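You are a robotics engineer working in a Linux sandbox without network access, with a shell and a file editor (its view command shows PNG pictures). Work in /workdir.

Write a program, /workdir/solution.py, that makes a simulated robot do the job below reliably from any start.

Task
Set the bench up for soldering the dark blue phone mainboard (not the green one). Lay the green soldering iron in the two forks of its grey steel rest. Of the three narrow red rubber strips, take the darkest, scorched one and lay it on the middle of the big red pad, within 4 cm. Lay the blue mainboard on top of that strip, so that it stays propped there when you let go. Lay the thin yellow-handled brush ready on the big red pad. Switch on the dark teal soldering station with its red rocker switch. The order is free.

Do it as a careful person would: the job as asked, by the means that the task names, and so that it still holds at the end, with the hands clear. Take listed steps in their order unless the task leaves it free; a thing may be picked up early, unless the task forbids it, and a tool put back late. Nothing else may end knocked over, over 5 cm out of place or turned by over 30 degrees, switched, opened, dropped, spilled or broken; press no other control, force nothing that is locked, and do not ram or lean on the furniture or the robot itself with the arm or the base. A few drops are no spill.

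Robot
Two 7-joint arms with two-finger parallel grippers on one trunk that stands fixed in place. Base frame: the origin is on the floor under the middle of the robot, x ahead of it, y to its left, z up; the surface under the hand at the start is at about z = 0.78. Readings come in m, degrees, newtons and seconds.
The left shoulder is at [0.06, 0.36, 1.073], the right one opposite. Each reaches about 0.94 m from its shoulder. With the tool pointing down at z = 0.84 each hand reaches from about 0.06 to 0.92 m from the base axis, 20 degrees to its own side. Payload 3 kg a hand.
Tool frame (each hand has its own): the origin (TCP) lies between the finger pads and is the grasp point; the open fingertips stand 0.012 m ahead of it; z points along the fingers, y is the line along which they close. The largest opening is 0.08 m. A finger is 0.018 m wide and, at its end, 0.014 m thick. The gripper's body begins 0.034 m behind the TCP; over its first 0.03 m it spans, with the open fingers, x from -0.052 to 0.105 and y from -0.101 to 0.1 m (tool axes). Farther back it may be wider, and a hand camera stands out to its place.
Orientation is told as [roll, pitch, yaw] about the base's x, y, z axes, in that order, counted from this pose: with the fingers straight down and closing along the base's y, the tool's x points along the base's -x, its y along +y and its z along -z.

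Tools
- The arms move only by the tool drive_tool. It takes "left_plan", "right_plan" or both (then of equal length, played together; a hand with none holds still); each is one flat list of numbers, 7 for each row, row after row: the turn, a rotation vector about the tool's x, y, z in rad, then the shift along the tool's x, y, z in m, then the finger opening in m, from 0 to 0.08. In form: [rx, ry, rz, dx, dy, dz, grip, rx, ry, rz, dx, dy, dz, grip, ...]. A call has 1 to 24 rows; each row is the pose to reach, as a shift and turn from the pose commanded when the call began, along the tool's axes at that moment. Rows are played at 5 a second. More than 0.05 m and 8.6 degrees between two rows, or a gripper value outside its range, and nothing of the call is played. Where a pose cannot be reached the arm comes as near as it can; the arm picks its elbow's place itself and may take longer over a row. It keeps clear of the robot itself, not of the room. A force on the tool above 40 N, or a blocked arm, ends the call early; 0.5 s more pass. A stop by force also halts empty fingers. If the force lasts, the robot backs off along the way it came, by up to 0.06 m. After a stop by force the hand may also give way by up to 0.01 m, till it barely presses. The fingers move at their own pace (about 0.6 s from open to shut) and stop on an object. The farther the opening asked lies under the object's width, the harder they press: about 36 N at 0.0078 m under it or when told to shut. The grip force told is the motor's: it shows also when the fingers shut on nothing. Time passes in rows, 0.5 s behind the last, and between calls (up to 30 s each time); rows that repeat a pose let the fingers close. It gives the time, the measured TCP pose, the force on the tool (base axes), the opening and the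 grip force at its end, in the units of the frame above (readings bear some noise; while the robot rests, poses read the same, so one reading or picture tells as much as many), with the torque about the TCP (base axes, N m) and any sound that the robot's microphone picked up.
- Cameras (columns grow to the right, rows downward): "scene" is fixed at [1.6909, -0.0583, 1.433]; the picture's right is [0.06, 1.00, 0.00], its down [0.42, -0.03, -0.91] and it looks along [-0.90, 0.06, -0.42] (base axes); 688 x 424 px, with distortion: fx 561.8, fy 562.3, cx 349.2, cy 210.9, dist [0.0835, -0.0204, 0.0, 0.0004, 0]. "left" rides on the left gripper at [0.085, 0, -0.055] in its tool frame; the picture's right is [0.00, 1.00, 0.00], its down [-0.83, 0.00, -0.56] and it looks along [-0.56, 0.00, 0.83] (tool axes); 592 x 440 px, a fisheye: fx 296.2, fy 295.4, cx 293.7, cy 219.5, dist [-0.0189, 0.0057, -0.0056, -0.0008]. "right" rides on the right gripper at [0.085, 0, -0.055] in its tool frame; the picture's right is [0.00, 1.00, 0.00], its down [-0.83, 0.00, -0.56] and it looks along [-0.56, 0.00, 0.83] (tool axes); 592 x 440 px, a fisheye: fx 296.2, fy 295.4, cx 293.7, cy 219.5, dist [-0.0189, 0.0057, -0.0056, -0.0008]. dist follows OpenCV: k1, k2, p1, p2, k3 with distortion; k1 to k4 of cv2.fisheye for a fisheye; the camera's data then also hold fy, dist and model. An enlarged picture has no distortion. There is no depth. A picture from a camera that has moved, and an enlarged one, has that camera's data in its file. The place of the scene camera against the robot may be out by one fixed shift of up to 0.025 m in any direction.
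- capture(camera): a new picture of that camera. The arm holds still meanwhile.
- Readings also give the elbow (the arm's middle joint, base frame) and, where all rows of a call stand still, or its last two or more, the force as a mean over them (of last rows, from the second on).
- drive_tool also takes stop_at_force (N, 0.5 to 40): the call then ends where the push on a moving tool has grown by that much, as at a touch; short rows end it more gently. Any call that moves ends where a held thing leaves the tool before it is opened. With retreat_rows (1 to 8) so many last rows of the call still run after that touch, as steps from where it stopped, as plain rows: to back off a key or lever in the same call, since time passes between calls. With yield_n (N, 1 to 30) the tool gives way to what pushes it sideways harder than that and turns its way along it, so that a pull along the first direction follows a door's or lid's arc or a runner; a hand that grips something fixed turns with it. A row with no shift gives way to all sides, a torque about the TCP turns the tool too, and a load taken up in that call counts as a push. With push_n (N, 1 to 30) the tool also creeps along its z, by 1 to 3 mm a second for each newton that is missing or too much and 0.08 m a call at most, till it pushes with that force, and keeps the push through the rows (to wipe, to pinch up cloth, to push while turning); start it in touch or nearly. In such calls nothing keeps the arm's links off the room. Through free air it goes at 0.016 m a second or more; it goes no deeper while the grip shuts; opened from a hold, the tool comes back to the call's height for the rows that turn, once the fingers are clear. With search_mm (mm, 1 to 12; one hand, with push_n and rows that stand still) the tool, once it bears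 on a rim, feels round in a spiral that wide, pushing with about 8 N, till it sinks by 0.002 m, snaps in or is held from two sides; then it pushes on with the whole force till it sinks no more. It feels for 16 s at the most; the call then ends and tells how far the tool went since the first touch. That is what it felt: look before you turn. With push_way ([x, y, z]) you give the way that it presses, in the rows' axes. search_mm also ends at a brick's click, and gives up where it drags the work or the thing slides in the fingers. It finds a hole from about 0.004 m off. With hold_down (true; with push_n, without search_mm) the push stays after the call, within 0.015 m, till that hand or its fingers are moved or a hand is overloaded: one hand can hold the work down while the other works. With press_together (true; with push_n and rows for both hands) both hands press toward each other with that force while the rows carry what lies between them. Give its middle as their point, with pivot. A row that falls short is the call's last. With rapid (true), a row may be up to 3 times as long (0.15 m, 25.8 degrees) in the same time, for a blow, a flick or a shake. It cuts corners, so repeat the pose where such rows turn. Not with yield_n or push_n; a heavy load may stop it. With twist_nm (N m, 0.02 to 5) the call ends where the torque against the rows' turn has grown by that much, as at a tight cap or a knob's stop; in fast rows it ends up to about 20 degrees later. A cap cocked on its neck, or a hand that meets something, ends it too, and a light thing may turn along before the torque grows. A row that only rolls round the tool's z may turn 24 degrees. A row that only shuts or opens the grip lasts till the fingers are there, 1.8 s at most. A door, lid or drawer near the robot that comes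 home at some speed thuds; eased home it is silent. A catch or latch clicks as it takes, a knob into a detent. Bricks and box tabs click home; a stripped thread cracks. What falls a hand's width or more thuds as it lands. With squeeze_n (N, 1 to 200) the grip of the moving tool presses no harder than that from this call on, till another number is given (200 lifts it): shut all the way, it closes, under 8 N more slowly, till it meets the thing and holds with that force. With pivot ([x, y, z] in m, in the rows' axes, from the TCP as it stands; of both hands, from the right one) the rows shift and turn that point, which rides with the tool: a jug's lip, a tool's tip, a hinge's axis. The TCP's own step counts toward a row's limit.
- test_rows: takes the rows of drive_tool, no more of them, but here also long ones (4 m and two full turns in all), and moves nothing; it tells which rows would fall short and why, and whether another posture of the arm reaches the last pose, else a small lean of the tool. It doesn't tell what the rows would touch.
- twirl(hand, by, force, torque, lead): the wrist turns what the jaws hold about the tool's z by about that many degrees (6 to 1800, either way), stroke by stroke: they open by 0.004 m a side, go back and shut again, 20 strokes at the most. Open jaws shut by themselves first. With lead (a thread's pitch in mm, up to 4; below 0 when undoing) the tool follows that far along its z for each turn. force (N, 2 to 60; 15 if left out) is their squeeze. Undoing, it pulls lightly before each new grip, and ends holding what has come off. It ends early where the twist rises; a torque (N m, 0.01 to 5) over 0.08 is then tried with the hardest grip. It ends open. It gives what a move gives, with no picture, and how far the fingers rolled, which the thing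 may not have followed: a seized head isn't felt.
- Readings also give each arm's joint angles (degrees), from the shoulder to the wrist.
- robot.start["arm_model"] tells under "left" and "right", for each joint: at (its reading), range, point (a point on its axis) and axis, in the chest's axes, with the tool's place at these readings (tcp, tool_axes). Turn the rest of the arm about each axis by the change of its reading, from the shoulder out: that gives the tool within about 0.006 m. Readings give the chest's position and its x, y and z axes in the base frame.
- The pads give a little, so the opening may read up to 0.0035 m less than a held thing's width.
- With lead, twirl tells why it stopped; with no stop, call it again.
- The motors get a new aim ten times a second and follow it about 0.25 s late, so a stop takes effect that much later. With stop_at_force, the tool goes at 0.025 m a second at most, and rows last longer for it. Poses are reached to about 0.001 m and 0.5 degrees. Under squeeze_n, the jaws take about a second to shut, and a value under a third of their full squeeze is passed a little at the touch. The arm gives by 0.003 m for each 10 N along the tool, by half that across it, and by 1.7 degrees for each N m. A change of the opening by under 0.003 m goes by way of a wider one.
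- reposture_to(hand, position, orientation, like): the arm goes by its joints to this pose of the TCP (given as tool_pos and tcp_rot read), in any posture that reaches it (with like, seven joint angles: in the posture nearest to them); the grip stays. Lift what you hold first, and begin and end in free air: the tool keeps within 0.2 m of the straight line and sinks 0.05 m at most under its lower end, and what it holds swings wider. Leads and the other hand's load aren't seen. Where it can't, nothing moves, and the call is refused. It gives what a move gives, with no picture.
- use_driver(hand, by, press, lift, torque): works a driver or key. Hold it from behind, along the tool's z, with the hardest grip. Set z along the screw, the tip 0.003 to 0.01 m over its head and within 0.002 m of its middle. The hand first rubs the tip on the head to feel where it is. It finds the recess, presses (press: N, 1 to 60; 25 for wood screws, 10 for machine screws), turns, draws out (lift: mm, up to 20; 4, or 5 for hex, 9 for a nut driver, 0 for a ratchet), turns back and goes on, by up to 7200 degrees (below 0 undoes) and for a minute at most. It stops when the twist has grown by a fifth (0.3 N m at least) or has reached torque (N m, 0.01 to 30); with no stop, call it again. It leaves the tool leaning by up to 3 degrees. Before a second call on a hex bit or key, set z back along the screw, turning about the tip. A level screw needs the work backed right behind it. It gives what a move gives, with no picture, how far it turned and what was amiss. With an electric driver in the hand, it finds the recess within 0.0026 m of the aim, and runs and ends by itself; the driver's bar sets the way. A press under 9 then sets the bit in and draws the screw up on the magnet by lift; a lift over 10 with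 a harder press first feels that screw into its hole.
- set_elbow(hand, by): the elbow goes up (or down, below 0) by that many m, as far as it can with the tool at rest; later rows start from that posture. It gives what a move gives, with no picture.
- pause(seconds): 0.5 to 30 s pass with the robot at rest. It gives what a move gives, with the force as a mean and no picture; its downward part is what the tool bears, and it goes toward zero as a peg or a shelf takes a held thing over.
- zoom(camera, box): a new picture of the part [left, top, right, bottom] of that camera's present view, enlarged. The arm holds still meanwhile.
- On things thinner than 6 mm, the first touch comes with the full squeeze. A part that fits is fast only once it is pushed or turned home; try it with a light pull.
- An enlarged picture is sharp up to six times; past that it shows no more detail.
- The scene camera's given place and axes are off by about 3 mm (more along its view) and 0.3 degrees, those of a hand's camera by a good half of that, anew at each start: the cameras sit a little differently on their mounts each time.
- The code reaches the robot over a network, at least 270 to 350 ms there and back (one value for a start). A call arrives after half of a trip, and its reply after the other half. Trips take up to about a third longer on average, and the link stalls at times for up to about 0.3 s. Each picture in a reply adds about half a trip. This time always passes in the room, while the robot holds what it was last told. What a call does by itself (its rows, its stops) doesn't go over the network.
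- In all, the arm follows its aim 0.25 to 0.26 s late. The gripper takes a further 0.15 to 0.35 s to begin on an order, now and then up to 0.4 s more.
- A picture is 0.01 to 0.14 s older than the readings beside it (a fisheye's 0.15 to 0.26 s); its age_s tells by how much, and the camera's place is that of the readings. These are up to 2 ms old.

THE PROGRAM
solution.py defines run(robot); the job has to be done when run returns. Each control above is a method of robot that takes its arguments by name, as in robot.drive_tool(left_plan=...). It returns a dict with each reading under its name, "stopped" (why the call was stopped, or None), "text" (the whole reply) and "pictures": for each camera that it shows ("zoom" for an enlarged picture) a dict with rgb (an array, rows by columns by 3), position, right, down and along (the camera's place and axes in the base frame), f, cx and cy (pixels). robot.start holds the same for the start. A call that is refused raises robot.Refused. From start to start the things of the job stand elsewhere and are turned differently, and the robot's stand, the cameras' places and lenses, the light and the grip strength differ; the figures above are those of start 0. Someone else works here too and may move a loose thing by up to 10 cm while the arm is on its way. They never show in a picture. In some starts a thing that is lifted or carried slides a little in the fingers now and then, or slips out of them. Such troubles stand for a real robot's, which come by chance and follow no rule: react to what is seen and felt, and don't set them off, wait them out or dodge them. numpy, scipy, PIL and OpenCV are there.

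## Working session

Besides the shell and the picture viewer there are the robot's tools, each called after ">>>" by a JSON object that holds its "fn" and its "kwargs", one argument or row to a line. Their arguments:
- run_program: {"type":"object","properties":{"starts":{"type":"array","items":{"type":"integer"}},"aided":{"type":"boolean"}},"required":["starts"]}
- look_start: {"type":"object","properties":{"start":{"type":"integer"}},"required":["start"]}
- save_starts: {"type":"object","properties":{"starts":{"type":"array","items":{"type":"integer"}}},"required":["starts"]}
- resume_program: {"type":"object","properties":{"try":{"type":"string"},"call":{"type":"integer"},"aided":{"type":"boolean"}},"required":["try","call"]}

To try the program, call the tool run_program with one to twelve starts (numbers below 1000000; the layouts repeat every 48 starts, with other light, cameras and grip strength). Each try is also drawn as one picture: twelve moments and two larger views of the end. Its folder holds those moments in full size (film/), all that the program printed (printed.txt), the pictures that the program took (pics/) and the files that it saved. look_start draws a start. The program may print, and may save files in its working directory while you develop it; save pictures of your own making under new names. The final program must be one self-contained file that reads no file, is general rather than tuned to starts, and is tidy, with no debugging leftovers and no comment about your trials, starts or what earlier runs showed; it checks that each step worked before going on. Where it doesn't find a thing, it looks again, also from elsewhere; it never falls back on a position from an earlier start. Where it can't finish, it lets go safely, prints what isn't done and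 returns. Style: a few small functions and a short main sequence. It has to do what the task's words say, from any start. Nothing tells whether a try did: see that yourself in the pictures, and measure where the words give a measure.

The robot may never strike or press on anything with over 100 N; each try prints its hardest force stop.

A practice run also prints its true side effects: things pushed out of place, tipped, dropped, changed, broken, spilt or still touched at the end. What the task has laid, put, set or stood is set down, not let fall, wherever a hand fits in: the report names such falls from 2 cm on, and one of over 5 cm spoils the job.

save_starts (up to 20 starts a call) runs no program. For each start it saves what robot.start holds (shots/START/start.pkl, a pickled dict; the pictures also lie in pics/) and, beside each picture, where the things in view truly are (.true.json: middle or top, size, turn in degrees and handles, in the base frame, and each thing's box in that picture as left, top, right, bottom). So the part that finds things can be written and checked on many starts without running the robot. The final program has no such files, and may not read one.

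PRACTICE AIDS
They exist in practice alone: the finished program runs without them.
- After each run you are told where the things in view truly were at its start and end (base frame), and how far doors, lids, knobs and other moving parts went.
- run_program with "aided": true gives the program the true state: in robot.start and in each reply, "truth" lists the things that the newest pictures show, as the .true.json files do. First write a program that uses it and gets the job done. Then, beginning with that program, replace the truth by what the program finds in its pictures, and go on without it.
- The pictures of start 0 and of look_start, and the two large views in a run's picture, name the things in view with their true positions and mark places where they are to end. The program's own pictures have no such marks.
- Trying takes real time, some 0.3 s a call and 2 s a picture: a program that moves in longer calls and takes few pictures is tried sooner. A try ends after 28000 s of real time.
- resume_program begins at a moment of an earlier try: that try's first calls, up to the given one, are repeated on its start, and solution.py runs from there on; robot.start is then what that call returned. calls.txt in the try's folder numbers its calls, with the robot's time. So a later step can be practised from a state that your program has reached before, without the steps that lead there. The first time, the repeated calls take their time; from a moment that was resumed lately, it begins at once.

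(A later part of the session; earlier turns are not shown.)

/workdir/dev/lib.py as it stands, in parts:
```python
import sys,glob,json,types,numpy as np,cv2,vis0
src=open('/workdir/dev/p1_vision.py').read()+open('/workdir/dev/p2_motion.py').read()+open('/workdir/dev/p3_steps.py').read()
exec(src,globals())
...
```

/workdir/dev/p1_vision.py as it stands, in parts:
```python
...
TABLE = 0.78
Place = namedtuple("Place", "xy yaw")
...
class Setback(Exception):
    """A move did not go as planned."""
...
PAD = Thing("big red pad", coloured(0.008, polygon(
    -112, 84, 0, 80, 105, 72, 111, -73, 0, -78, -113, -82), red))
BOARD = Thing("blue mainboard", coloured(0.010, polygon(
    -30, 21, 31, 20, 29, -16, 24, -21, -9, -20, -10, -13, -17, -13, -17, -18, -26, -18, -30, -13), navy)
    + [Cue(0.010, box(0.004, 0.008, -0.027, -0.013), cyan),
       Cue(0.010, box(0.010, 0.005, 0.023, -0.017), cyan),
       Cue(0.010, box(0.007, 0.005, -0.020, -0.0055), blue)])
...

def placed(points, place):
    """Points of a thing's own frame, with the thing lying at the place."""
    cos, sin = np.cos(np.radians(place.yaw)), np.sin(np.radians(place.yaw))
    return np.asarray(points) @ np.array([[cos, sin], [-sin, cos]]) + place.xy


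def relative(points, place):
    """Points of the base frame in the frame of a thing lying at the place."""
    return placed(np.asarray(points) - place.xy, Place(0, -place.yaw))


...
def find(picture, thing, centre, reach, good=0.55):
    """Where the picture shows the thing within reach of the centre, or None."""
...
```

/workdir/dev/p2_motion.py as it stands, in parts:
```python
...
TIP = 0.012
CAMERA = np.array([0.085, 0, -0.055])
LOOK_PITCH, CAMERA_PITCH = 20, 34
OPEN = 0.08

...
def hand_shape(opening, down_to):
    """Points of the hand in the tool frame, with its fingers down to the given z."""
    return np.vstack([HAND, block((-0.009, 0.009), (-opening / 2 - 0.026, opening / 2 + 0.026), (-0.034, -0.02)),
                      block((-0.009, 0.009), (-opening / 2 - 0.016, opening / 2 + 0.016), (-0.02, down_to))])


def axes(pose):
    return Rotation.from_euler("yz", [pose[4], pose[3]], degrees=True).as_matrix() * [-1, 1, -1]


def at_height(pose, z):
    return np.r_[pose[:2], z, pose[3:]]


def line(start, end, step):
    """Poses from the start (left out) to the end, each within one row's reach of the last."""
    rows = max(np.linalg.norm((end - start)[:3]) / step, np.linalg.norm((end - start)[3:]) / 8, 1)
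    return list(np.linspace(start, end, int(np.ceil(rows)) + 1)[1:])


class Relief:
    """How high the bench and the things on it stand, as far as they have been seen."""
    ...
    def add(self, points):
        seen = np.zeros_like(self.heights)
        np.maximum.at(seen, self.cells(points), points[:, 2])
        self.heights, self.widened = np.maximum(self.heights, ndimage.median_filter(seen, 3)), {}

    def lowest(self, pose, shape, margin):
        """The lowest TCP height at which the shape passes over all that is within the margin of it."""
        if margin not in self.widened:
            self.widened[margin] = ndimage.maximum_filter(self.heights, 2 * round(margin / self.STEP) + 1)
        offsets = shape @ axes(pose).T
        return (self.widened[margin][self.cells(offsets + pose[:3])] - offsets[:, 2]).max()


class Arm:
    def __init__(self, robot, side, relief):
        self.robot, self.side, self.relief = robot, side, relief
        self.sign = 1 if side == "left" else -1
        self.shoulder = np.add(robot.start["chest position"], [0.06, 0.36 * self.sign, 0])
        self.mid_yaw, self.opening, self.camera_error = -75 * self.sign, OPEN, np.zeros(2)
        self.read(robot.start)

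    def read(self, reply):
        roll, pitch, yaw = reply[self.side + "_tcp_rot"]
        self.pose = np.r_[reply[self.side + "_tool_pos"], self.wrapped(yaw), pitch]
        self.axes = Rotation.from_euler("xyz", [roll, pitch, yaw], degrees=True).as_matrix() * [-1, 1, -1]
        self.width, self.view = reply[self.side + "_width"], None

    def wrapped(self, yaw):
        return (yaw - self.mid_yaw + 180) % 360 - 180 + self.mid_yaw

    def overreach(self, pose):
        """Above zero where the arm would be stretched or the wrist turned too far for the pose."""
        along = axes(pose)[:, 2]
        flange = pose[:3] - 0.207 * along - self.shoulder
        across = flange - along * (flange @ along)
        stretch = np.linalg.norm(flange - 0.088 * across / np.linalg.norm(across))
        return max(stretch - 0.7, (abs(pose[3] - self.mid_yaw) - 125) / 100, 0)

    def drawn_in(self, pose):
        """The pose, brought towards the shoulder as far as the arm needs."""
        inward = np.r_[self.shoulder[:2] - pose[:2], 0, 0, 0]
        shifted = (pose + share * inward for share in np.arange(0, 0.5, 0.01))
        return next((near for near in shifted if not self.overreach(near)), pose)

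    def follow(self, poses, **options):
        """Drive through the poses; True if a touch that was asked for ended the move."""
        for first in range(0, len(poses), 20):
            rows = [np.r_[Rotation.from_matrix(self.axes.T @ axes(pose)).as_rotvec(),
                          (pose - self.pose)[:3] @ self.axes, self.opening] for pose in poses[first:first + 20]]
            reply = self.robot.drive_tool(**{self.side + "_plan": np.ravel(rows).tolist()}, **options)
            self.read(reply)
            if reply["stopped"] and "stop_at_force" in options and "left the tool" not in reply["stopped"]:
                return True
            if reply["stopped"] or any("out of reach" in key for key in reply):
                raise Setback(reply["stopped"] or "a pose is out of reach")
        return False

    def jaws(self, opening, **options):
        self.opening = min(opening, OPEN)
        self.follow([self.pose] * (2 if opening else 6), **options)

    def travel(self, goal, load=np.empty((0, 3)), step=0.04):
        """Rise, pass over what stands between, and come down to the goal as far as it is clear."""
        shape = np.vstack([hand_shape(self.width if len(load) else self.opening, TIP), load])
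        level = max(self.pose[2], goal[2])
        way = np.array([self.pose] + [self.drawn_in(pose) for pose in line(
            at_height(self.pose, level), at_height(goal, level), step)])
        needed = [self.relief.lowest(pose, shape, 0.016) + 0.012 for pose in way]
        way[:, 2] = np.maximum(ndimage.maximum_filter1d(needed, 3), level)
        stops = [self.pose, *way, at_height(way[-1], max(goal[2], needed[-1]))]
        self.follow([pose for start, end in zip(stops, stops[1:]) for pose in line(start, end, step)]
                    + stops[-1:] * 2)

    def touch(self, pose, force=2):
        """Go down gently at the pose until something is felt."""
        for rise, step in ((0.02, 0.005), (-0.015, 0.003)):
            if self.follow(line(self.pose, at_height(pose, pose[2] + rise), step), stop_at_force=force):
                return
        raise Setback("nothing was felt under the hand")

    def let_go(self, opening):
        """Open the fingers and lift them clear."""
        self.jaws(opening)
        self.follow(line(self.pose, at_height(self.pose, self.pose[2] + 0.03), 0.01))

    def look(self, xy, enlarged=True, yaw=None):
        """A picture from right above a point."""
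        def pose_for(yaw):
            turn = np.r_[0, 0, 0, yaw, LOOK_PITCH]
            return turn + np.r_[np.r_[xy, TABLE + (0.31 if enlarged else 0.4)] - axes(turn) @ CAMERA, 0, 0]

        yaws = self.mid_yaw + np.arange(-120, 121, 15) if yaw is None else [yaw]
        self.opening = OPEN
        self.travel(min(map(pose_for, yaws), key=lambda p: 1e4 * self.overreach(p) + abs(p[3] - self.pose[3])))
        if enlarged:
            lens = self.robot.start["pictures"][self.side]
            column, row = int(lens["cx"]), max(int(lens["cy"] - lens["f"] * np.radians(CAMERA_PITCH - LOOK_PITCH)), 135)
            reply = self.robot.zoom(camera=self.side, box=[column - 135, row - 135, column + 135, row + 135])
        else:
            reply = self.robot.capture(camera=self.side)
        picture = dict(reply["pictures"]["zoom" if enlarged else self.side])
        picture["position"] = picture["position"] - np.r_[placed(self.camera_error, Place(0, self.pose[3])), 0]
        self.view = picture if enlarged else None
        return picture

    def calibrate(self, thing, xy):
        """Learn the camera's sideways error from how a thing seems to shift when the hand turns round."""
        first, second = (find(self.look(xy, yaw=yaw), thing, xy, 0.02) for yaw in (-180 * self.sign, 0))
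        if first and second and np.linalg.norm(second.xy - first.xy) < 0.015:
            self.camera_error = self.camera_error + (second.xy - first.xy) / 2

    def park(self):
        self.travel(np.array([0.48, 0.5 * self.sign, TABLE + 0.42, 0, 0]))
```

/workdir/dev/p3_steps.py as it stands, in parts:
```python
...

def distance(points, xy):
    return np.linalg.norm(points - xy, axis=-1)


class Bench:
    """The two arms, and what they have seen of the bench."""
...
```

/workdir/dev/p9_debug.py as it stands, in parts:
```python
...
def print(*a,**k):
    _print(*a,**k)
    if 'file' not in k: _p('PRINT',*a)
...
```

>>> {"fn": "run_program", "kwargs": {
  "starts": [0,48,96,144],
  "aided": true
}}

```text
start 0: the program crashed; ended at 255 s after 120 calls; force stops 4, the hardest at 40 N; side effects: none; picture: runs/013_start0/film.png
truly, at the start (base frame, m): soldering iron middle [0.321, -0.047, 0.795], turned -101.0 degrees; iron rest top [0.347, -0.205, 0.804], turned -90.0 degrees; scorched rubber block middle [0.409, 0.145, 0.787], turned 0.0 degrees; red soldering pad middle [0.372, 0.02, 0.785], turned -92.0 degrees; blue phone mainboard middle [0.351, 0.098, 0.79], turned 22.0 degrees; yellow flux brush middle [0.859, 0.248, 0.784], turned 112.0 degrees; soldering station switch middle [0.606, -0.168, 0.83], turned to -12.0 degrees (shut -12.0, open 12.0); flux jar lid middle [0.6, 0.14, 0.801], turned -90.0 degrees; fan rotor middle [0.585, -0.43, 0.847], turned to -0.0 degrees (shut 0.0, open 360.0); flux jar middle [0.6, 0.14, 0.791], turned -90.0 degrees; board brush middle [0.591, 0.289, 0.786], turned -82.0 degrees; tan supply lead middle [0.415, 0.328, 0.845]; broken display piece middle [0.498, 0.225, 0.781], turned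 0.0 degrees; camera bracket middle [0.506, 0.151, 0.784], turned -92.0 degrees; solder mask jar lid middle [0.71, 0.185, 0.805], turned -90.0 degrees; black jack adapter middle [0.492, 0.264, 0.783], turned -98.0 degrees
truly, at the end (base frame, m): soldering iron middle [0.32, -0.06, 0.794], turned -94.0 degrees; iron rest top [0.347, -0.205, 0.804], turned -90.0 degrees; scorched rubber block middle [0.409, 0.148, 0.787], turned -4.0 degrees; red soldering pad middle [0.372, 0.02, 0.785], turned -92.0 degrees; blue phone mainboard middle [0.35, 0.098, 0.79], turned 24.0 degrees; yellow flux brush middle [0.859, 0.248, 0.784], turned 112.0 degrees; soldering station switch middle [0.606, -0.168, 0.83], turned to -12.0 degrees (shut -12.0, open 12.0); silicone work mat middle [0.415, 0.034, 0.784], turned -92.0 degrees; long rubber block middle [0.418, 0.175, 0.787], turned -1.0 degrees; charging board middle [0.353, 0.214, 0.781], turned -28.0 degrees; key flex strip middle [0.409, 0.003, 0.788], turned -42.0 degrees; earpiece speaker middle [0.457, 0.056, 0.789], turned -67.0 degrees; tiny screw middle [0.427, 0.008, 0.789], turned -120.0 degrees; white earbud middle [0.47, 0.069, 0.791], turned -102.0 degrees; taped sensor middle [0.475, 0.092, 0.785], turned -94.0 degrees; earbud cell middle [0.475, 0.104, 0.785], turned -101.0 degrees
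truly, parts that move: soldering station switch turns from -12 (shut) to 12 (open) degrees: -12 at the start, -12 to -12 on the way, -12 at the end; fan rotor turns from 0 (shut) to 360 (open) degrees: -0 at the start, -0 to -0 on the way, -0 at the end; tweezers arm turns from 0 (shut) to 5 (open) degrees: -0 at the start, -0 to -0 on the way, -0 at the end
(0.008, 0) 0 pre 0 z0 0.8003 off [ 2.1 -0.8] w 0.0418 z 0.8003 lifted w 0.0415 down z 0.8012
(0.012, 0) 0 pre 0 z0 0.8003 off [-0.4  0.3] w 0.0417 z 0.8005 lifted w 0.0417 down z 0.8002
(0.004, 0) 0 pre 0 z0 0.8003 off [-0.6  1.5] w 0.042 z 0.8006 lifted w 0.0416 down z 0.8012
(0, 0) 0 0 SETBACK stopped in row 3 (left hand): the force on the tool passed its limit at 40 N (th
(-0.004, 0) 0 pre 0 z0 0.8003 off [0.5 0.9] w 0.0383 z 0.8015 lifted w 0.038 down z 0.8015
(0.008, 0) 0 pre 0.0015 z0 0.8004 off [ 0.8 -1. ] w 0.042 z 0.8003 lifted w 0.0416 down z 0.8011
(0.012, 0) 0 pre 0.0015 z0 0.8004 off [ 0.3 -1.6] w 0.0419 z 0.8001 lifted w 0.0419 down z 0.8005
(0.004, 0) 0 0.0015 SETBACK stopped in row 3 (left hand): the force on the tool passed its limit at 40 N (th
(0, 0) 0 pre 0.0015 z0 0.8002 off [-0.2 -0.6] w 0.0423 z 0.8001 lifted w 0.0423 down z 0.8013
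(-0.004, 0) 0 0.0015 SETBACK stopped in row 3 (left hand): the force on the tool passed its limit at 40 N (th
(0, 0.004) 90 pre 0 z0 0.8003 off [0.5 0.1] w 0.0614 z 0.8004 lifted w 0.0614 down z 0.8002
Traceback (most recent call last):
  File "solution.py", line 470, in run
    a.let_go(g)
    ~~~~~~~~^^^
  File "solution.py", line 420, in let_go
    self.jaws(opening)
    ~~~~~~~~~^^^^^^^^^
  File "solution.py", line 397, in jaws
    self.follow([self.pose] * (2 if opening else 6), **options)
    ~~~~~~~~~~~^^^^^^^^^^^^^^^^^^^^^^^^^^^^^^^^^^^^^^^^^^^^^^^^
  File "solution.py", line 392, in follow
    raise Setback(reply["stopped"] or "a pose is out of reach")
<run_path>.Setback: stopped in row 1 (left hand): the force on the tool passed its limit at 40 N (the readings are from after the stop); the commanded pose is now the measured one

start 48: the program crashed; ended at 237 s after 116 calls; force stops 2, the hardest at 40 N; side effects: none; picture: runs/013_start48/film.png
truly, at the start (base frame, m): soldering iron middle [0.321, -0.047, 0.795], turned -101.0 degrees; iron rest top [0.347, -0.205, 0.804], turned -90.0 degrees; scorched rubber block middle [0.409, 0.145, 0.787], turned 0.0 degrees; red soldering pad middle [0.372, 0.02, 0.785], turned -92.0 degrees; blue phone mainboard middle [0.351, 0.098, 0.79], turned 22.0 degrees; yellow flux brush middle [0.859, 0.248, 0.784], turned 112.0 degrees; soldering station switch middle [0.606, -0.168, 0.83], turned to -12.0 degrees (shut -12.0, open 12.0); charger switch middle [0.54, 0.525, 0.987], turned to -12.0 degrees (shut -12.0, open 12.0); temperature dial middle [0.614, -0.117, 0.839], turned to 120.0 degrees (shut 0.0, open 240.0); soldering station cord middle [0.674, -0.231, 0.799]; curing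 box cord middle [0.607, -0.339, 0.792]; fume fan middle [0.57, -0.43, 0.842], turned -90.0 degrees; soldering station plug middle [0.757, -0.245, 0.81], turned -90.0 degrees; soldering station middle [0.62, -0.135, 0.804], turned -90.0 degrees; curing box plug middle [0.757, -0.335, 0.81], turned -90.0 degrees; curing box lid middle [0.434, -0.271, 0.815], turned to -0.0 degrees (shut 0.0, open 100.0)
truly, at the end (base frame, m): soldering iron middle [0.315, -0.061, 0.794], turned -100.0 degrees; iron rest top [0.347, -0.205, 0.804], turned -90.0 degrees; scorched rubber block middle [0.41, 0.145, 0.787], turned 0.0 degrees; red soldering pad middle [0.373, 0.019, 0.785], turned -92.0 degrees; blue phone mainboard middle [0.352, 0.098, 0.79], turned 22.0 degrees; yellow flux brush middle [0.859, 0.248, 0.784], turned 112.0 degrees; soldering station switch middle [0.606, -0.168, 0.83], turned to -12.0 degrees (shut -12.0, open 12.0); silicone work mat middle [0.415, 0.034, 0.784], turned -92.0 degrees; long rubber block middle [0.418, 0.174, 0.787], turned 0.0 degrees; key flex strip middle [0.409, 0.002, 0.788], turned -42.0 degrees; earpiece speaker middle [0.457, 0.055, 0.789], turned -67.0 degrees; charging board middle [0.353, 0.214, 0.781], turned -28.0 degrees; tiny screw middle [0.427, 0.007, 0.789], turned -121.0 degrees; white earbud middle [0.47, 0.069, 0.791], turned -102.0 degrees; taped sensor middle [0.475, 0.092, 0.785], turned -94.0 degrees; earbud cell middle [0.476, 0.104, 0.785], turned -100.0 degrees
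truly, parts that move: soldering station switch turns from -12 (shut) to 12 (open) degrees: -12 at the start, -12 to -12 on the way, -12 at the end; charger switch turns from -12 (shut) to 12 (open) degrees: -12 at the start, -12 to -12 on the way, -12 at the end; temperature dial turns from 0 (shut) to 240 (open) degrees: 120 at the start, 120 to 120 on the way, 120 at the end; curing box lid turns from 0 (shut) to 100 (open) degrees: -0 at the start, -0 to -0 on the way, -0 at the end; heating plate dial turns from 0 (shut) to 240 (open) degrees: 0 at the start, 0 to 0 on the way, 0 at the end; tweezers arm turns from 0 (shut) to 5 (open) degrees: -0 at the start, -0 to -0 on the way, -0 at the end
(0.008, 0) 0 pre 0 z0 0.8004 off [-1.1 -0.1] w 0.0419 z 0.8005 lifted w 0.042 down z 0.8011
(0.012, 0) 0 pre 0 z0 0.8031 off [-0.  -0.1] w 0.0415 z 0.8031 lifted w 0.0415 down z 0.8021
(0.004, 0) 0 pre 0 z0 0.8002 off [-1.1 -0.8] w 0.0419 z 0.8004 lifted w 0.0419 down z 0.8001
(0, 0) 0 pre 0 z0 0.8003 off [ 0.8 -0.8] w 0.0419 z 0.8004 lifted w 0.042 down z 0.8003
(-0.004, 0) 0 pre 0 z0 0.8005 off [-0.2  1. ] w 0.0404 z 0.8006 lifted w 0.0404 down z 0.8003
(0.008, 0) 0 pre 0.0015 z0 0.8005 off [ 0.  -0.1] w 0.042 z 0.8004 lifted w 0.0414 down z 0.8012
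(0.012, 0) 0 pre 0.0015 z0 0.8034 off [-0.3  0.4] w 0.0414 z 0.8019 lifted w 0.0414 down z 0.8014
(0.004, 0) 0 pre 0.0015 z0 0.8002 off [-0.1 -0.4] w 0.0417 z 0.8002 lifted w 0.0417 down z 0.8001
(0, 0) 0 pre 0.0015 z0 0.8003 off [-0.4 -0.5] w 0.0408 z 0.8001 lifted w 0.0408 down z 0.8002
(-0.004, 0) 0 pre 0.0015 z0 0.8003 off [ 0.4 -0.5] w 0.0404 z 0.8003 lifted w 0.0408 down z 0.8002
Traceback (most recent call last):
  File "solution.py", line 470, in run
    a.let_go(g)
    ~~~~~~~~^^^
  File "solution.py", line 420, in let_go
    self.jaws(opening)
    ~~~~~~~~~^^^^^^^^^
  File "solution.py", line 397, in jaws
    self.follow([self.pose] * (2 if opening else 6), **options)
    ~~~~~~~~~~~^^^^^^^^^^^^^^^^^^^^^^^^^^^^^^^^^^^^^^^^^^^^^^^^
  File "solution.py", line 392, in follow
    raise Setback(reply["stopped"] or "a pose is out of reach")
<run_path>.Setback: stopped in row 1 (left hand): the force on the tool passed its limit at 40 N (the readings are from after the stop); the commanded pose is now the measured one

start 96: the program crashed; ended at 130 s after 60 calls; force stops 1, the hardest at 40 N; side effects: none; picture: runs/013_start96/film.png
truly, at the start (base frame, m): soldering iron middle [0.321, -0.047, 0.795], turned -101.0 degrees; iron rest top [0.347, -0.205, 0.804], turned -90.0 degrees; scorched rubber block middle [0.409, 0.145, 0.787], turned 0.0 degrees; red soldering pad middle [0.372, 0.02, 0.785], turned -92.0 degrees; blue phone mainboard middle [0.351, 0.098, 0.79], turned 22.0 degrees; yellow flux brush middle [0.859, 0.248, 0.784], turned 112.0 degrees; soldering station switch middle [0.606, -0.168, 0.83], turned to -12.0 degrees (shut -12.0, open 12.0); temperature dial middle [0.614, -0.117, 0.839], turned to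 120.0 degrees (shut 0.0, open 240.0); curing box lid middle [0.434, -0.271, 0.815], turned to -0.0 degrees (shut 0.0, open 100.0); solder mask jar lid middle [0.71, 0.185, 0.805], turned -90.0 degrees; soldering iron cord middle [0.498, -0.223, 0.784]; flux jar lid middle [0.6, 0.14, 0.801], turned -90.0 degrees; fan rotor middle [0.585, -0.43, 0.847], turned to -0.0 degrees (shut 0.0, open 360.0); soldering station middle [0.62, -0.135, 0.804], turned -90.0 degrees; paper warranty label middle [0.463, -0.177, 0.783], its own corners [[0.445, -0.165, 0.784], [0.465, -0.199, 0.781], [0.482, -0.189, 0.782], [0.462, -0.155, 0.784]], 100% lying open; curing box button middle [0.417, -0.352, 0.811], slid to -0.0 (shut 0.0, open 0.002)
truly, at the end (base frame, m): soldering iron middle [0.325, -0.048, 0.795], turned -95.0 degrees; iron rest top [0.347, -0.205, 0.804], turned -90.0 degrees; scorched rubber block middle [0.41, 0.147, 0.787], turned -2.0 degrees; red soldering pad middle [0.372, 0.02, 0.785], turned -92.0 degrees; blue phone mainboard middle [0.351, 0.099, 0.79], turned 22.0 degrees; yellow flux brush middle [0.859, 0.248, 0.784], turned 112.0 degrees; soldering station switch middle [0.606, -0.168, 0.83], turned to -12.0 degrees (shut -12.0, open 12.0); silicone work mat middle [0.415, 0.034, 0.784], turned -92.0 degrees; long rubber block middle [0.417, 0.175, 0.787], turned 0.0 degrees; key flex strip middle [0.409, 0.003, 0.788], turned -42.0 degrees; earpiece speaker middle [0.457, 0.056, 0.789], turned -67.0 degrees; charging board middle [0.353, 0.214, 0.781], turned -28.0 degrees; tiny screw middle [0.427, 0.008, 0.789], turned -120.0 degrees; white earbud middle [0.47, 0.069, 0.791], turned -102.0 degrees; taped sensor middle [0.475, 0.092, 0.785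], turned -94.0 degrees; earbud cell middle [0.475, 0.104, 0.785], turned -101.0 degrees
truly, parts that move: soldering station switch turns from -12 (shut) to 12 (open) degrees: -12 at the start, -12 to -12 on the way, -12 at the end; temperature dial turns from 0 (shut) to 240 (open) degrees: 120 at the start, 120 to 120 on the way, 120 at the end; curing box lid turns from 0 (shut) to 100 (open) degrees: -0 at the start, -0 to -0 on the way, -0 at the end; fan rotor turns from 0 (shut) to 360 (open) degrees: -0 at the start, -0 to -0 on the way, -0 at the end; curing box button slides from 0 (shut) to 2 (open) mm: -0 at the start, -0 to -0 on the way, -0 at the end; heating plate dial turns from 0 (shut) to 240 (open) degrees: 0 at the start, 0 to 0 on the way, 0 at the end; tweezers arm turns from 0 (shut) to 5 (open) degrees: -0 at the start, -0 to -0 on the way, -0 at the end
(0.008, 0) 0 pre 0 z0 0.8001 off [ 1.  -0.7] w 0.0418 z 0.8004 lifted w 0.0418 down z 0.8009
(0.012, 0) 0 pre 0 z0 0.8003 off [ 0.3 -1.1] w 0.0421 z 0.8002 lifted w 0.0415 down z 0.801
(0.004, 0) 0 0 SETBACK stopped in row 1 (left hand): the held thing left the tool; the commanded pose i
(0, 0) 0 pre 0 z0 0.8003 off [0.3 0.3] w 0.0421 z 0.8004 lifted w 0.0421 down z 0.8004
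(-0.004, 0) 0 pre 0 z0 0.8002 off [ 0.2 -0.1] w 0.0404 z 0.8004 lifted w 0.0404 down z 0.8001
Traceback (most recent call last):
  File "solution.py", line 470, in run
    a.let_go(g)
    ~~~~~~~~^^^
  File "solution.py", line 420, in let_go
    self.jaws(opening)
    ~~~~~~~~~^^^^^^^^^
  File "solution.py", line 397, in jaws
    self.follow([self.pose] * (2 if opening else 6), **options)
    ~~~~~~~~~~~^^^^^^^^^^^^^^^^^^^^^^^^^^^^^^^^^^^^^^^^^^^^^^^^
  File "solution.py", line 392, in follow
    raise Setback(reply["stopped"] or "a pose is out of reach")
<run_path>.Setback: stopped in row 1 (left hand): the force on the tool passed its limit at 40 N (the readings are from after the stop); the commanded pose is now the measured one

start 144: the program crashed; ended at 134 s after 64 calls; force stops 0; side effects: none; picture: runs/013_start144/film.png
truly, at the start (base frame, m): soldering iron middle [0.321, -0.047, 0.795], turned -101.0 degrees; iron rest top [0.347, -0.205, 0.804], turned -90.0 degrees; scorched rubber block middle [0.409, 0.145, 0.787], turned 0.0 degrees; red soldering pad middle [0.372, 0.02, 0.785], turned -92.0 degrees; blue phone mainboard middle [0.351, 0.098, 0.79], turned 22.0 degrees; yellow flux brush middle [0.859, 0.248, 0.784], turned 112.0 degrees; soldering station switch middle [0.606, -0.168, 0.83], turned to -12.0 degrees (shut -12.0, open 12.0); flux jar lid middle [0.6, 0.14, 0.801], turned -90.0 degrees; solder mask jar lid middle [0.71, 0.185, 0.805], turned -90.0 degrees; fan rotor middle [0.585, -0.43, 0.847], turned to -0.0 degrees (shut 0.0, open 360.0); flux jar middle [0.6, 0.14, 0.791], turned -90.0 degrees; solder mask jar middle [0.71, 0.185, 0.793], turned -90.0 degrees; solder reel middle [0.69, 0.088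, 0.792], turned -170.0 degrees; curing box lid middle [0.434, -0.271, 0.815], turned to -0.0 degrees (shut 0.0, open 100.0); board brush middle [0.591, 0.289, 0.786], turned -82.0 degrees; fume fan middle [0.57, -0.43, 0.842], turned -90.0 degrees
truly, at the end (base frame, m): soldering iron middle [0.321, -0.064, 0.794], turned -94.0 degrees; iron rest top [0.347, -0.205, 0.804], turned -90.0 degrees; scorched rubber block middle [0.41, 0.145, 0.787], turned 0.0 degrees; red soldering pad middle [0.372, 0.02, 0.785], turned -92.0 degrees; blue phone mainboard middle [0.41, 0.072, 0.79], turned 28.0 degrees; yellow flux brush middle [0.859, 0.248, 0.784], turned 112.0 degrees; soldering station switch middle [0.606, -0.168, 0.83], turned to -12.0 degrees (shut -12.0, open 12.0); long rubber block middle [0.418, 0.175, 0.787], turned 0.0 degrees; white earbud middle [0.47, 0.069, 0.791], turned -102.0 degrees; white ear tip middle [0.483, 0.101, 0.789], turned -87.0 degrees; earpiece speaker middle [0.457, 0.056, 0.789], turned -66.0 degrees; earbud cell middle [0.476, 0.104, 0.785], turned -101.0 degrees; taped sensor middle [0.475, 0.092, 0.785], turned -94.0 degrees; silicone work mat middle [0.415, 0.034, 0.784], turned -92.0 degrees; plastic pry stick middle [0.478, 0.043, 0.79], turned -28.0 degrees; large shield can middle [0.505, 0.108, 0.784], turned -75.0 degrees
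truly, parts that move: soldering station switch turns from -12 (shut) to 12 (open) degrees: -12 at the start, -12 to -12 on the way, -12 at the end; fan rotor turns from 0 (shut) to 360 (open) degrees: -0 at the start, -0 to -0 on the way, -0 at the end; curing box lid turns from 0 (shut) to 100 (open) degrees: -0 at the start, -0 to -0 on the way, -0 at the end; tweezers arm turns from 0 (shut) to 5 (open) degrees: -0 at the start, -0 to -0 on the way, -0 at the end
(0.008, 0) 0 pre 0 z0 0.8 off [ 1.5 -0.1] w 0.0421 z 0.8001 lifted w 0.0416 down z 0.8012
(0.012, 0) 0 pre 0 z0 0.8002 off [-1.2 -1.6] w 0.0422 z 0.8004 lifted w 0.0413 down z 0.8012
(0.004, 0) 0 pre 0 z0 0.8002 off [0.4 0.1] w 0.0417 z 0.8003 lifted w 0.0417 down z 0.8012
(0, 0) 0 pre 0 z0 0.8003 off [1.3 0.7] w 0.042 z 0.8003 lifted w 0.042 down z 0.8002
(-0.004, 0) 0 pre 0 z0 0.8003 off [-0.8 -1.8] w 0.0364 z 0.8003 lifted w 0.0151 down z 0.8002
Traceback (most recent call last):
  File "solution.py", line 460, in run
    P=np.r_[placed(spot,b),0.8,a.wrapped(b.yaw+turn),0]; G=np.r_[placed(spot,home),0.8,a.wrapped(home.yaw+turn),0]
            ~~~~~~^^^^^^^^
  File "solution.py", line 110, in placed
    cos, sin = np.cos(np.radians(place.yaw)), np.sin(np.radians(place.yaw))
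                                 ^^^^^^^^^
AttributeError: 'NoneType' object has no attribute 'yaw'
```

```bash
cd /workdir/dev
python - <<'EOF'
s=open('p2_motion.py').read()
a=s.index('class Arm:')
s=s[:a]+'''class Arm:
    def __init__(self, robot, side, relief):
        self.robot, self.side, self.relief = robot, side, relief
        self.sign = 1 if side == "left" else -1
        self.shoulder = np.add(robot.start["chest position"], [0.06, 0.36 * self.sign, 0])
        self.mid_yaw, self.opening, self.camera_error = -45 - 30 * self.sign, OPEN, None
        self.read(robot.start)

    def read(self, reply):
        roll, pitch, yaw = angles = reply[self.side + "_tcp_rot"]
        self.pose = np.r_[reply[self.side + "_tool_pos"], self.wrapped(yaw), pitch]
        self.axes = Rotation.from_euler("xyz", angles, degrees=True).as_matrix() * [-1, 1, -1]
        self.width, self.view = reply[self.side + "_width"], None

    def wrapped(self, yaw):
        return (yaw - self.mid_yaw + 180) % 360 - 180 + self.mid_yaw

    def overreach(self, pose):
        """Above zero where the pose would stretch or cramp the arm, or turn its wrist too far."""
        along = axes(pose)[:, 2]
        flange = pose[:3] - 0.207 * along - self.shoulder
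        across = flange - along * (flange @ along)
        stretch = np.linalg.norm(flange - 0.088 * across / np.linalg.norm(across))
        twist = abs(pose[3] - np.degrees(np.arctan2(flange[1], flange[0])) + 45)
        return max(stretch - 0.7, (0.32 - np.hypot(*flange[:2])) / 10, (twist - 148) / 100, 0)

    def drawn_in(self, pose):
        """The pose, brought towards the shoulder as far as the arm needs."""
        inward = np.r_[self.shoulder[:2] - pose[:2], 0, 0, 0]
        shifted = (pose + share * inward for share in np.arange(0, 0.5, 0.01))
        return next((near for near in shifted if not self.overreach(near)), pose)

    def row(self, pose):
        turn = Rotation.from_matrix(self.axes.T @ axes(pose)).as_rotvec()
        return np.r_[turn, (pose - self.pose)[:3] @ self.axes, self.opening]

    def follow(self, poses, **options):
        """Drive through the poses; True if a touch that was asked for ended the move."""
        for first in range(0, len(poses), 20):
            options[self.side + "_plan"] = np.ravel([self.row(p) for p in poses[first:first + 20]]).tolist()
            reply = self.robot.drive_tool(**options)
            self.read(reply)
            if reply["stopped"] and "stop_at_force" in options and "left the tool" not in reply["stopped"]:
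                return True
            if reply["stopped"] or any("out of reach" in key for key in reply):
                raise Setback(reply["stopped"] or "a pose is out of reach")
        return False

    def jaws(self, opening, **options):
        self.opening = min(opening, OPEN)
        self.follow([self.pose] * (2 if opening else 6), **options)

    def lift(self, height):
        self.follow(line(self.pose, at_height(self.pose, self.pose[2] + height), 0.01))

    def travel(self, goal, load=np.empty((0, 3)), step=0.04):
        """Rise, pass over what stands between, and come down to the goal as far as it is clear."""
        shape = np.vstack([hand_shape(self.width if len(load) else self.opening, TIP), load])
        level = max(self.pose[2], goal[2])
        across = line(at_height(self.pose, level), at_height(goal, level), step)
        way = np.array([self.pose] + [self.drawn_in(pose) for pose in across])
        needed = [self.relief.lowest(pose, shape, 0.016) + 0.012 for pose in way]
        way[:, 2] = np.maximum(ndimage.maximum_filter1d(needed, 3), level)
        stops = [self.pose, *way, at_height(way[-1], max(goal[2], needed[-1]))]
        self.follow([pose for start, end in zip(stops, stops[1:]) for pose in line(start, end, step)]
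                    + stops[-1:] * 2)

    def touch(self, pose, force=2):
        """Go down gently at the pose until something is felt, and ease off so that the fingers can move."""
        for rise, step in ((0.02, 0.005), (-0.015, 0.003)):
            if self.follow(line(self.pose, at_height(pose, pose[2] + rise), step), stop_at_force=force):
                return self.lift(0.0008)
        raise Setback("nothing was felt under the hand")

    def let_go(self, opening):
        self.jaws(opening)
        self.lift(0.03)

    def get_clear(self):
        """Set down whatever is still held, and bring the hand and the elbow up."""
        if self.opening == 0 and self.width > 0.002:
            self.touch(at_height(self.pose, min(self.pose[2] - 0.02, TABLE + TIP)))
            self.opening = self.width + 0.01
        self.read(self.robot.set_elbow(hand=self.side, by=0.3))
        self.let_go(self.opening)

    def look(self, xy, enlarged=True, yaw=None):
        """A picture from right above a point."""
        def pose_for(yaw):
            camera = np.r_[xy, TABLE + (0.31 if enlarged else 0.4)]
            return np.r_[camera - axes([0, 0, 0, yaw, LOOK_PITCH]) @ CAMERA, yaw, LOOK_PITCH]

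        poses = map(pose_for, self.mid_yaw + np.arange(-120, 121, 15) if yaw is None else [yaw])
        self.opening = OPEN
        self.travel(min(poses, key=lambda pose: 1e4 * self.overreach(pose) + abs(pose[3] - self.pose[3])))
        if enlarged:
            lens = self.robot.start["pictures"][self.side]
            below = int(lens["cx"]), max(int(lens["cy"] - lens["f"] * np.radians(34 - LOOK_PITCH)), 135)
            reply = self.robot.zoom(camera=self.side, box=[n + side for side in (-135, 135) for n in below])
        else:
            reply = self.robot.capture(camera=self.side)
        picture = dict(reply["pictures"]["zoom" if enlarged else self.side])
        if self.camera_error is not None:
            picture["position"] = picture["position"] - [*placed(self.camera_error, Place(0, self.pose[3])), 0]
        self.view = picture if enlarged else None
        return picture

    def calibrate(self, thing, xy):
        """Learn the camera's sideways error from how a thing seems to shift when the hand turns round."""
        yaws = sorted((self.mid_yaw - 90, self.mid_yaw + 90), key=lambda yaw: abs(yaw - self.pose[3]))
        first, second = (find(self.look(xy, yaw=yaw), thing, xy, 0.02) for yaw in yaws)
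        if first and second and distance(second.xy, first.xy) < 0.015:
            self.camera_error, self.view = relative(second.xy, Place(first.xy, yaws[1])) / 2, None

    def park(self):
        self.travel(np.array([0.48, 0.5 * self.sign, TABLE + 0.42, 0, 0]))

'''
s=s.replace("LOOK_PITCH, CAMERA_PITCH = 20, 34\n","LOOK_PITCH = 20  # the camera looks straight down at a pitch of 34\n")
open('p2_motion.py','w').write(s)

s=open('p1_vision.py').read()
s=s.replace('''def placed(points, place):''','''def distance(points, xy):
    return np.linalg.norm(points - xy, axis=-1)


def placed(points, place):''')
open('p1_vision.py','w').write(s)
EOF
cat p1_vision.py p2_motion.py > ../solution.py; cat >> ../solution.py <<'EOF'
def run(robot):
    rel=Relief(); a=Arm(robot,'right',rel); Arm(robot,'left',rel).park(); rel.heights[:]=0.80
    xy=np.array([0.35,0.1]); a.calibrate(PAD,np.array([0.372,0.02])); print(a.camera_error)
    home=None
    for k,(spot,turn) in enumerate([((0,s),90) for s in(0.0,0.004,0.008,0.012)]*2+[((s,0),0) for s in(0.004,0.008)]*2):
        b=find(a.look(xy),BOARD,xy,0.12); home=home or b
        P=np.r_[placed(spot,b),0.8,a.wrapped(b.yaw+turn),0]; G=np.r_[placed(spot,home),0.8,a.wrapped(home.yaw+turn),0]
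        g=0.055 if not turn else 0.072; a.opening=g
        try:
            a.travel(at_height(P,0.83)); a.touch(P); z0=a.pose[2]; off=relative(a.pose[:2],Place(P[:2],P[3]))
            a.jaws(0,squeeze_n=15); w,z=a.width,a.pose[2]
            a.follow(line(a.pose,at_height(G,0.815),0.005)); w2=a.width
            a.touch(G)
            print(spot,turn,'z0',z0,np.round(off*1000,1),'w',w,'z',z,'w2',w2,'down',a.pose[2])
            a.let_go(g)
        except Setback as e: print(spot,turn,'SETBACK',str(e)[:80]); a.get_clear()
EOF
```

```text
(no output)
```

>>> {"fn": "run_program", "kwargs": {
  "starts": [48,96],
  "aided": true
}}

```text
start 48: the program ran to its end; ended at 323 s after 169 calls; force stops 0; side effects: none; picture: runs/014_start48/film.png
truly, at the start (base frame, m): soldering iron middle [0.321, -0.047, 0.795], turned -101.0 degrees; iron rest top [0.347, -0.205, 0.804], turned -90.0 degrees; scorched rubber block middle [0.409, 0.145, 0.787], turned 0.0 degrees; red soldering pad middle [0.372, 0.02, 0.785], turned -92.0 degrees; blue phone mainboard middle [0.351, 0.098, 0.79], turned 22.0 degrees; yellow flux brush middle [0.859, 0.248, 0.784], turned 112.0 degrees; soldering station switch middle [0.606, -0.168, 0.83], turned to -12.0 degrees (shut -12.0, open 12.0); charger switch middle [0.54, 0.525, 0.987], turned to -12.0 degrees (shut -12.0, open 12.0); temperature dial middle [0.614, -0.117, 0.839], turned to 120.0 degrees (shut 0.0, open 240.0); soldering station cord middle [0.674, -0.231, 0.799]; curing box cord middle [0.607, -0.339, 0.792]; fume fan middle [0.57, -0.43, 0.842], turned -90.0 degrees; soldering station plug middle [0.757, -0.245, 0.81], turned -90.0 degrees; soldering station middle [0.62, -0.135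, 0.804], turned -90.0 degrees; curing box plug middle [0.757, -0.335, 0.81], turned -90.0 degrees; curing box lid middle [0.434, -0.271, 0.815], turned to -0.0 degrees (shut 0.0, open 100.0)
truly, at the end (base frame, m): soldering iron middle [0.309, -0.063, 0.794], turned -100.0 degrees; iron rest top [0.347, -0.205, 0.804], turned -90.0 degrees; scorched rubber block middle [0.41, 0.151, 0.787], turned -5.0 degrees; red soldering pad middle [0.373, 0.021, 0.785], turned -92.0 degrees; blue phone mainboard middle [0.35, 0.099, 0.79], turned 22.0 degrees; yellow flux brush middle [0.859, 0.248, 0.784], turned 112.0 degrees; soldering station switch middle [0.606, -0.168, 0.83], turned to -12.0 degrees (shut -12.0, open 12.0); silicone work mat middle [0.415, 0.034, 0.784], turned -92.0 degrees; long rubber block middle [0.419, 0.178, 0.787], turned -2.0 degrees; earpiece speaker middle [0.457, 0.056, 0.789], turned -67.0 degrees; key flex strip middle [0.409, 0.004, 0.788], turned -42.0 degrees; tiny screw middle [0.427, 0.008, 0.789], turned -120.0 degrees; white earbud middle [0.47, 0.069, 0.791], turned -102.0 degrees; charging board middle [0.353, 0.214, 0.781], turned -28.0 degrees; taped sensor middle [0.475, 0.092, 0.785], turned -94.0 degrees; earbud cell middle [0.476, 0.104, 0.785], turned -100.0 degrees
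truly, parts that move: soldering station switch turns from -12 (shut) to 12 (open) degrees: -12 at the start, -12 to -12 on the way, -12 at the end; charger switch turns from -12 (shut) to 12 (open) degrees: -12 at the start, -12 to -12 on the way, -12 at the end; temperature dial turns from 0 (shut) to 240 (open) degrees: 120 at the start, 120 to 120 on the way, 120 at the end; curing box lid turns from 0 (shut) to 100 (open) degrees: -0 at the start, -0 to -0 on the way, -0 at the end; tweezers arm turns from 0 (shut) to 5 (open) degrees: -0 at the start, -0 to -0 on the way, -0 at the end
[-0.00046563 -0.00116004]
(0, 0.0) 90 SETBACK stopped in row 6 (right hand): the held thing left the tool; the commanded pose 
(0, 0.004) 90 SETBACK stopped in row 8 (right hand): the held thing left the tool; the commanded pose 
(0, 0.008) 90 z0 0.8013 [0.1 0.3] w 0.0557 z 0.8016 w2 0.056 down 0.8035
(0, 0.012) 90 z0 0.8043 [ 0.4 -0.3] w 0.0 z 0.8042 w2 0.0 down 0.8049
(0, 0.0) 90 z0 0.8013 [0.4 0.1] w 0.0 z 0.8023 w2 0.0 down 0.8035
(0, 0.004) 90 SETBACK stopped in row 8 (right hand): the held thing left the tool; the commanded pose 
(0, 0.008) 90 z0 0.8014 [-0.2  0.1] w 0.0555 z 0.8018 w2 0.0555 down 0.803
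(0, 0.012) 90 z0 0.8042 [-0.4 -0.4] w 0.0268 z 0.8036 w2 0.011 down 0.8034
(0.004, 0) 0 z0 0.8013 [0.1 0.4] w 0.0416 z 0.8015 w2 0.0416 down 0.8023
(0.008, 0) 0 z0 0.8011 [0.6 0.3] w 0.0415 z 0.8011 w2 0.0415 down 0.8023
(0.004, 0) 0 z0 0.8013 [0.8 0.7] w 0.0415 z 0.8014 w2 0.0415 down 0.8023
(0.008, 0) 0 z0 0.8013 [ 0.5 -0.5] w 0.0419 z 0.8012 w2 0.0419 down 0.8021

start 96: the program ran to its end; ended at 316 s after 165 calls; force stops 0; side effects: none; picture: runs/014_start96/film.png
truly, at the start (base frame, m): soldering iron middle [0.321, -0.047, 0.795], turned -101.0 degrees; iron rest top [0.347, -0.205, 0.804], turned -90.0 degrees; scorched rubber block middle [0.409, 0.145, 0.787], turned 0.0 degrees; red soldering pad middle [0.372, 0.02, 0.785], turned -92.0 degrees; blue phone mainboard middle [0.351, 0.098, 0.79], turned 22.0 degrees; yellow flux brush middle [0.859, 0.248, 0.784], turned 112.0 degrees; soldering station switch middle [0.606, -0.168, 0.83], turned to -12.0 degrees (shut -12.0, open 12.0); temperature dial middle [0.614, -0.117, 0.839], turned to 120.0 degrees (shut 0.0, open 240.0); curing box lid middle [0.434, -0.271, 0.815], turned to -0.0 degrees (shut 0.0, open 100.0); solder mask jar lid middle [0.71, 0.185, 0.805], turned -90.0 degrees; soldering iron cord middle [0.498, -0.223, 0.784]; flux jar lid middle [0.6, 0.14, 0.801], turned -90.0 degrees; fan rotor middle [0.585, -0.43, 0.847], turned to -0.0 degrees (shut 0.0, open 360.0); soldering station middle [0.62, -0.135, 0.804], turned -90.0 degrees; paper warranty label middle [0.463, -0.177, 0.783], its own corners [[0.445, -0.165, 0.784], [0.465, -0.199, 0.781], [0.482, -0.189, 0.782], [0.462, -0.155, 0.784]], 100% lying open; curing box button middle [0.417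, -0.352, 0.811], slid to -0.0 (shut 0.0, open 0.002)
truly, at the end (base frame, m): soldering iron middle [0.318, -0.061, 0.795], turned -92.0 degrees; iron rest top [0.347, -0.205, 0.804], turned -90.0 degrees; scorched rubber block middle [0.41, 0.149, 0.787], turned -3.0 degrees; red soldering pad middle [0.372, 0.021, 0.785], turned -92.0 degrees; blue phone mainboard middle [0.352, 0.098, 0.79], turned 23.0 degrees; yellow flux brush middle [0.859, 0.248, 0.784], turned 112.0 degrees; soldering station switch middle [0.606, -0.168, 0.83], turned to -12.0 degrees (shut -12.0, open 12.0); silicone work mat middle [0.415, 0.034, 0.784], turned -92.0 degrees; long rubber block middle [0.418, 0.176, 0.787], turned 0.0 degrees; earpiece speaker middle [0.457, 0.056, 0.789], turned -67.0 degrees; key flex strip middle [0.409, 0.004, 0.788], turned -42.0 degrees; tiny screw middle [0.427, 0.008, 0.789], turned -120.0 degrees; white earbud middle [0.47, 0.069, 0.791], turned -102.0 degrees; taped sensor middle [0.475, 0.092, 0.785], turned -94.0 degrees; earbud cell middle [0.476, 0.104, 0.785], turned -100.0 degrees; charging board middle [0.353, 0.214, 0.781], turned -28.0 degrees
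truly, parts that move: soldering station switch turns from -12 (shut) to 12 (open) degrees: -12 at the start, -12 to -12 on the way, -12 at the end; temperature dial turns from 0 (shut) to 240 (open) degrees: 120 at the start, 120 to 120 on the way, 120 at the end; curing box lid turns from 0 (shut) to 100 (open) degrees: -0 at the start, -0 to -0 on the way, -0 at the end; fan rotor turns from 0 (shut) to 360 (open) degrees: -0 at the start, -0 to -0 on the way, -0 at the end; curing box button slides from 0 (shut) to 2 (open) mm: -0 at the start, -0 to -0 on the way, -0 at the end; charger switch turns from -12 (shut) to 12 (open) degrees: -12 at the start, -12 to -12 on the way, -12 at the end; tweezers arm turns from 0 (shut) to 5 (open) degrees: -0 at the start, -0 to -0 on the way, -0 at the end
[0.00046563 0.00116004]
(0, 0.0) 90 z0 0.8012 [-0.1  0.9] w 0.0452 z 0.8021 w2 0.0163 down 0.8035
(0, 0.004) 90 SETBACK stopped in row 3 (right hand): the held thing left the tool; the commanded pose 
(0, 0.008) 90 SETBACK stopped in row 1 (right hand): the held thing left the tool; the commanded pose 
(0, 0.012) 90 z0 0.8042 [-1.  -1.5] w 0.0002 z 0.8042 w2 0.0002 down 0.8026
(0, 0.0) 90 z0 0.8001 [0.5 0.4] w 0.0608 z 0.8001 w2 0.0608 down 0.8004
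(0, 0.004) 90 z0 0.8015 [ 0.1 -0.6] w 0.0558 z 0.8017 w2 0.0558 down 0.8026
(0, 0.008) 90 z0 0.8005 [ 0.3 -0.6] w 0.0621 z 0.8004 w2 0.0621 down 0.8009
(0, 0.012) 90 z0 0.8012 [-0.4  0.4] w 0.0611 z 0.8011 w2 0.0611 down 0.8011
(0.004, 0) 0 z0 0.8003 [1.7 0.3] w 0.0417 z 0.8008 w2 0.0415 down 0.8022
(0.008, 0) 0 z0 0.8012 [ 1.4 -0.5] w 0.0415 z 0.8013 w2 0.0415 down 0.8021
(0.004, 0) 0 z0 0.8015 [0.8 1.4] w 0.0413 z 0.8015 w2 0.0412 down 0.8015
(0.008, 0) 0 z0 0.8016 [-0.7  0.5] w 0.0413 z 0.8016 w2 0.0413 down 0.8022
```

```bash
cd /workdir/dev
cat p1_vision.py p2_motion.py > ../solution.py; cat >> ../solution.py <<'EOF'
def run(robot):
    rel=Relief(); a=Arm(robot,'right',rel); Arm(robot,'left',rel).park(); rel.heights[:]=0.80
    xy=np.array([0.35,0.1]); a.calibrate(PAD,np.array([0.372,0.02]))
    home=None; out=[]
    for k,(spot,turn) in enumerate([((0,s),90) for s in(0.003,0.006)]*7):
        if k%3==0: b=find(a.look(xy),BOARD,xy,0.12); home=home or b
        else: b=home
        P=np.r_[placed(spot,b),0.8,a.wrapped(b.yaw+turn),0]; G=np.r_[placed(spot,home),0.8,a.wrapped(home.yaw+turn),0]
        g=0.072; a.opening=g
        try:
            a.travel(at_height(P,0.82)); a.follow(line(a.pose,at_height(P,0.785),0.003),stop_at_force=2); z0=a.pose[2]
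            a.jaws(0,squeeze_n=7); w0=a.width; a.jaws(0,squeeze_n=15); w,z=a.width,a.pose[2]
            a.follow(line(a.pose,at_height(G,0.815),0.005)); w2=a.width
            a.touch(G)
            out.append('%.1f/%.1f/%.1f/%.1f/%.1f'%(z0*1000-800,z*1000-800,w0*1000,w*1000,w2*1000))
            a.let_go(g)
        except Setback as e: out.append(str(e)[10:70]); a.get_clear()
    print(out)
EOF
```

```text
(no output)
```

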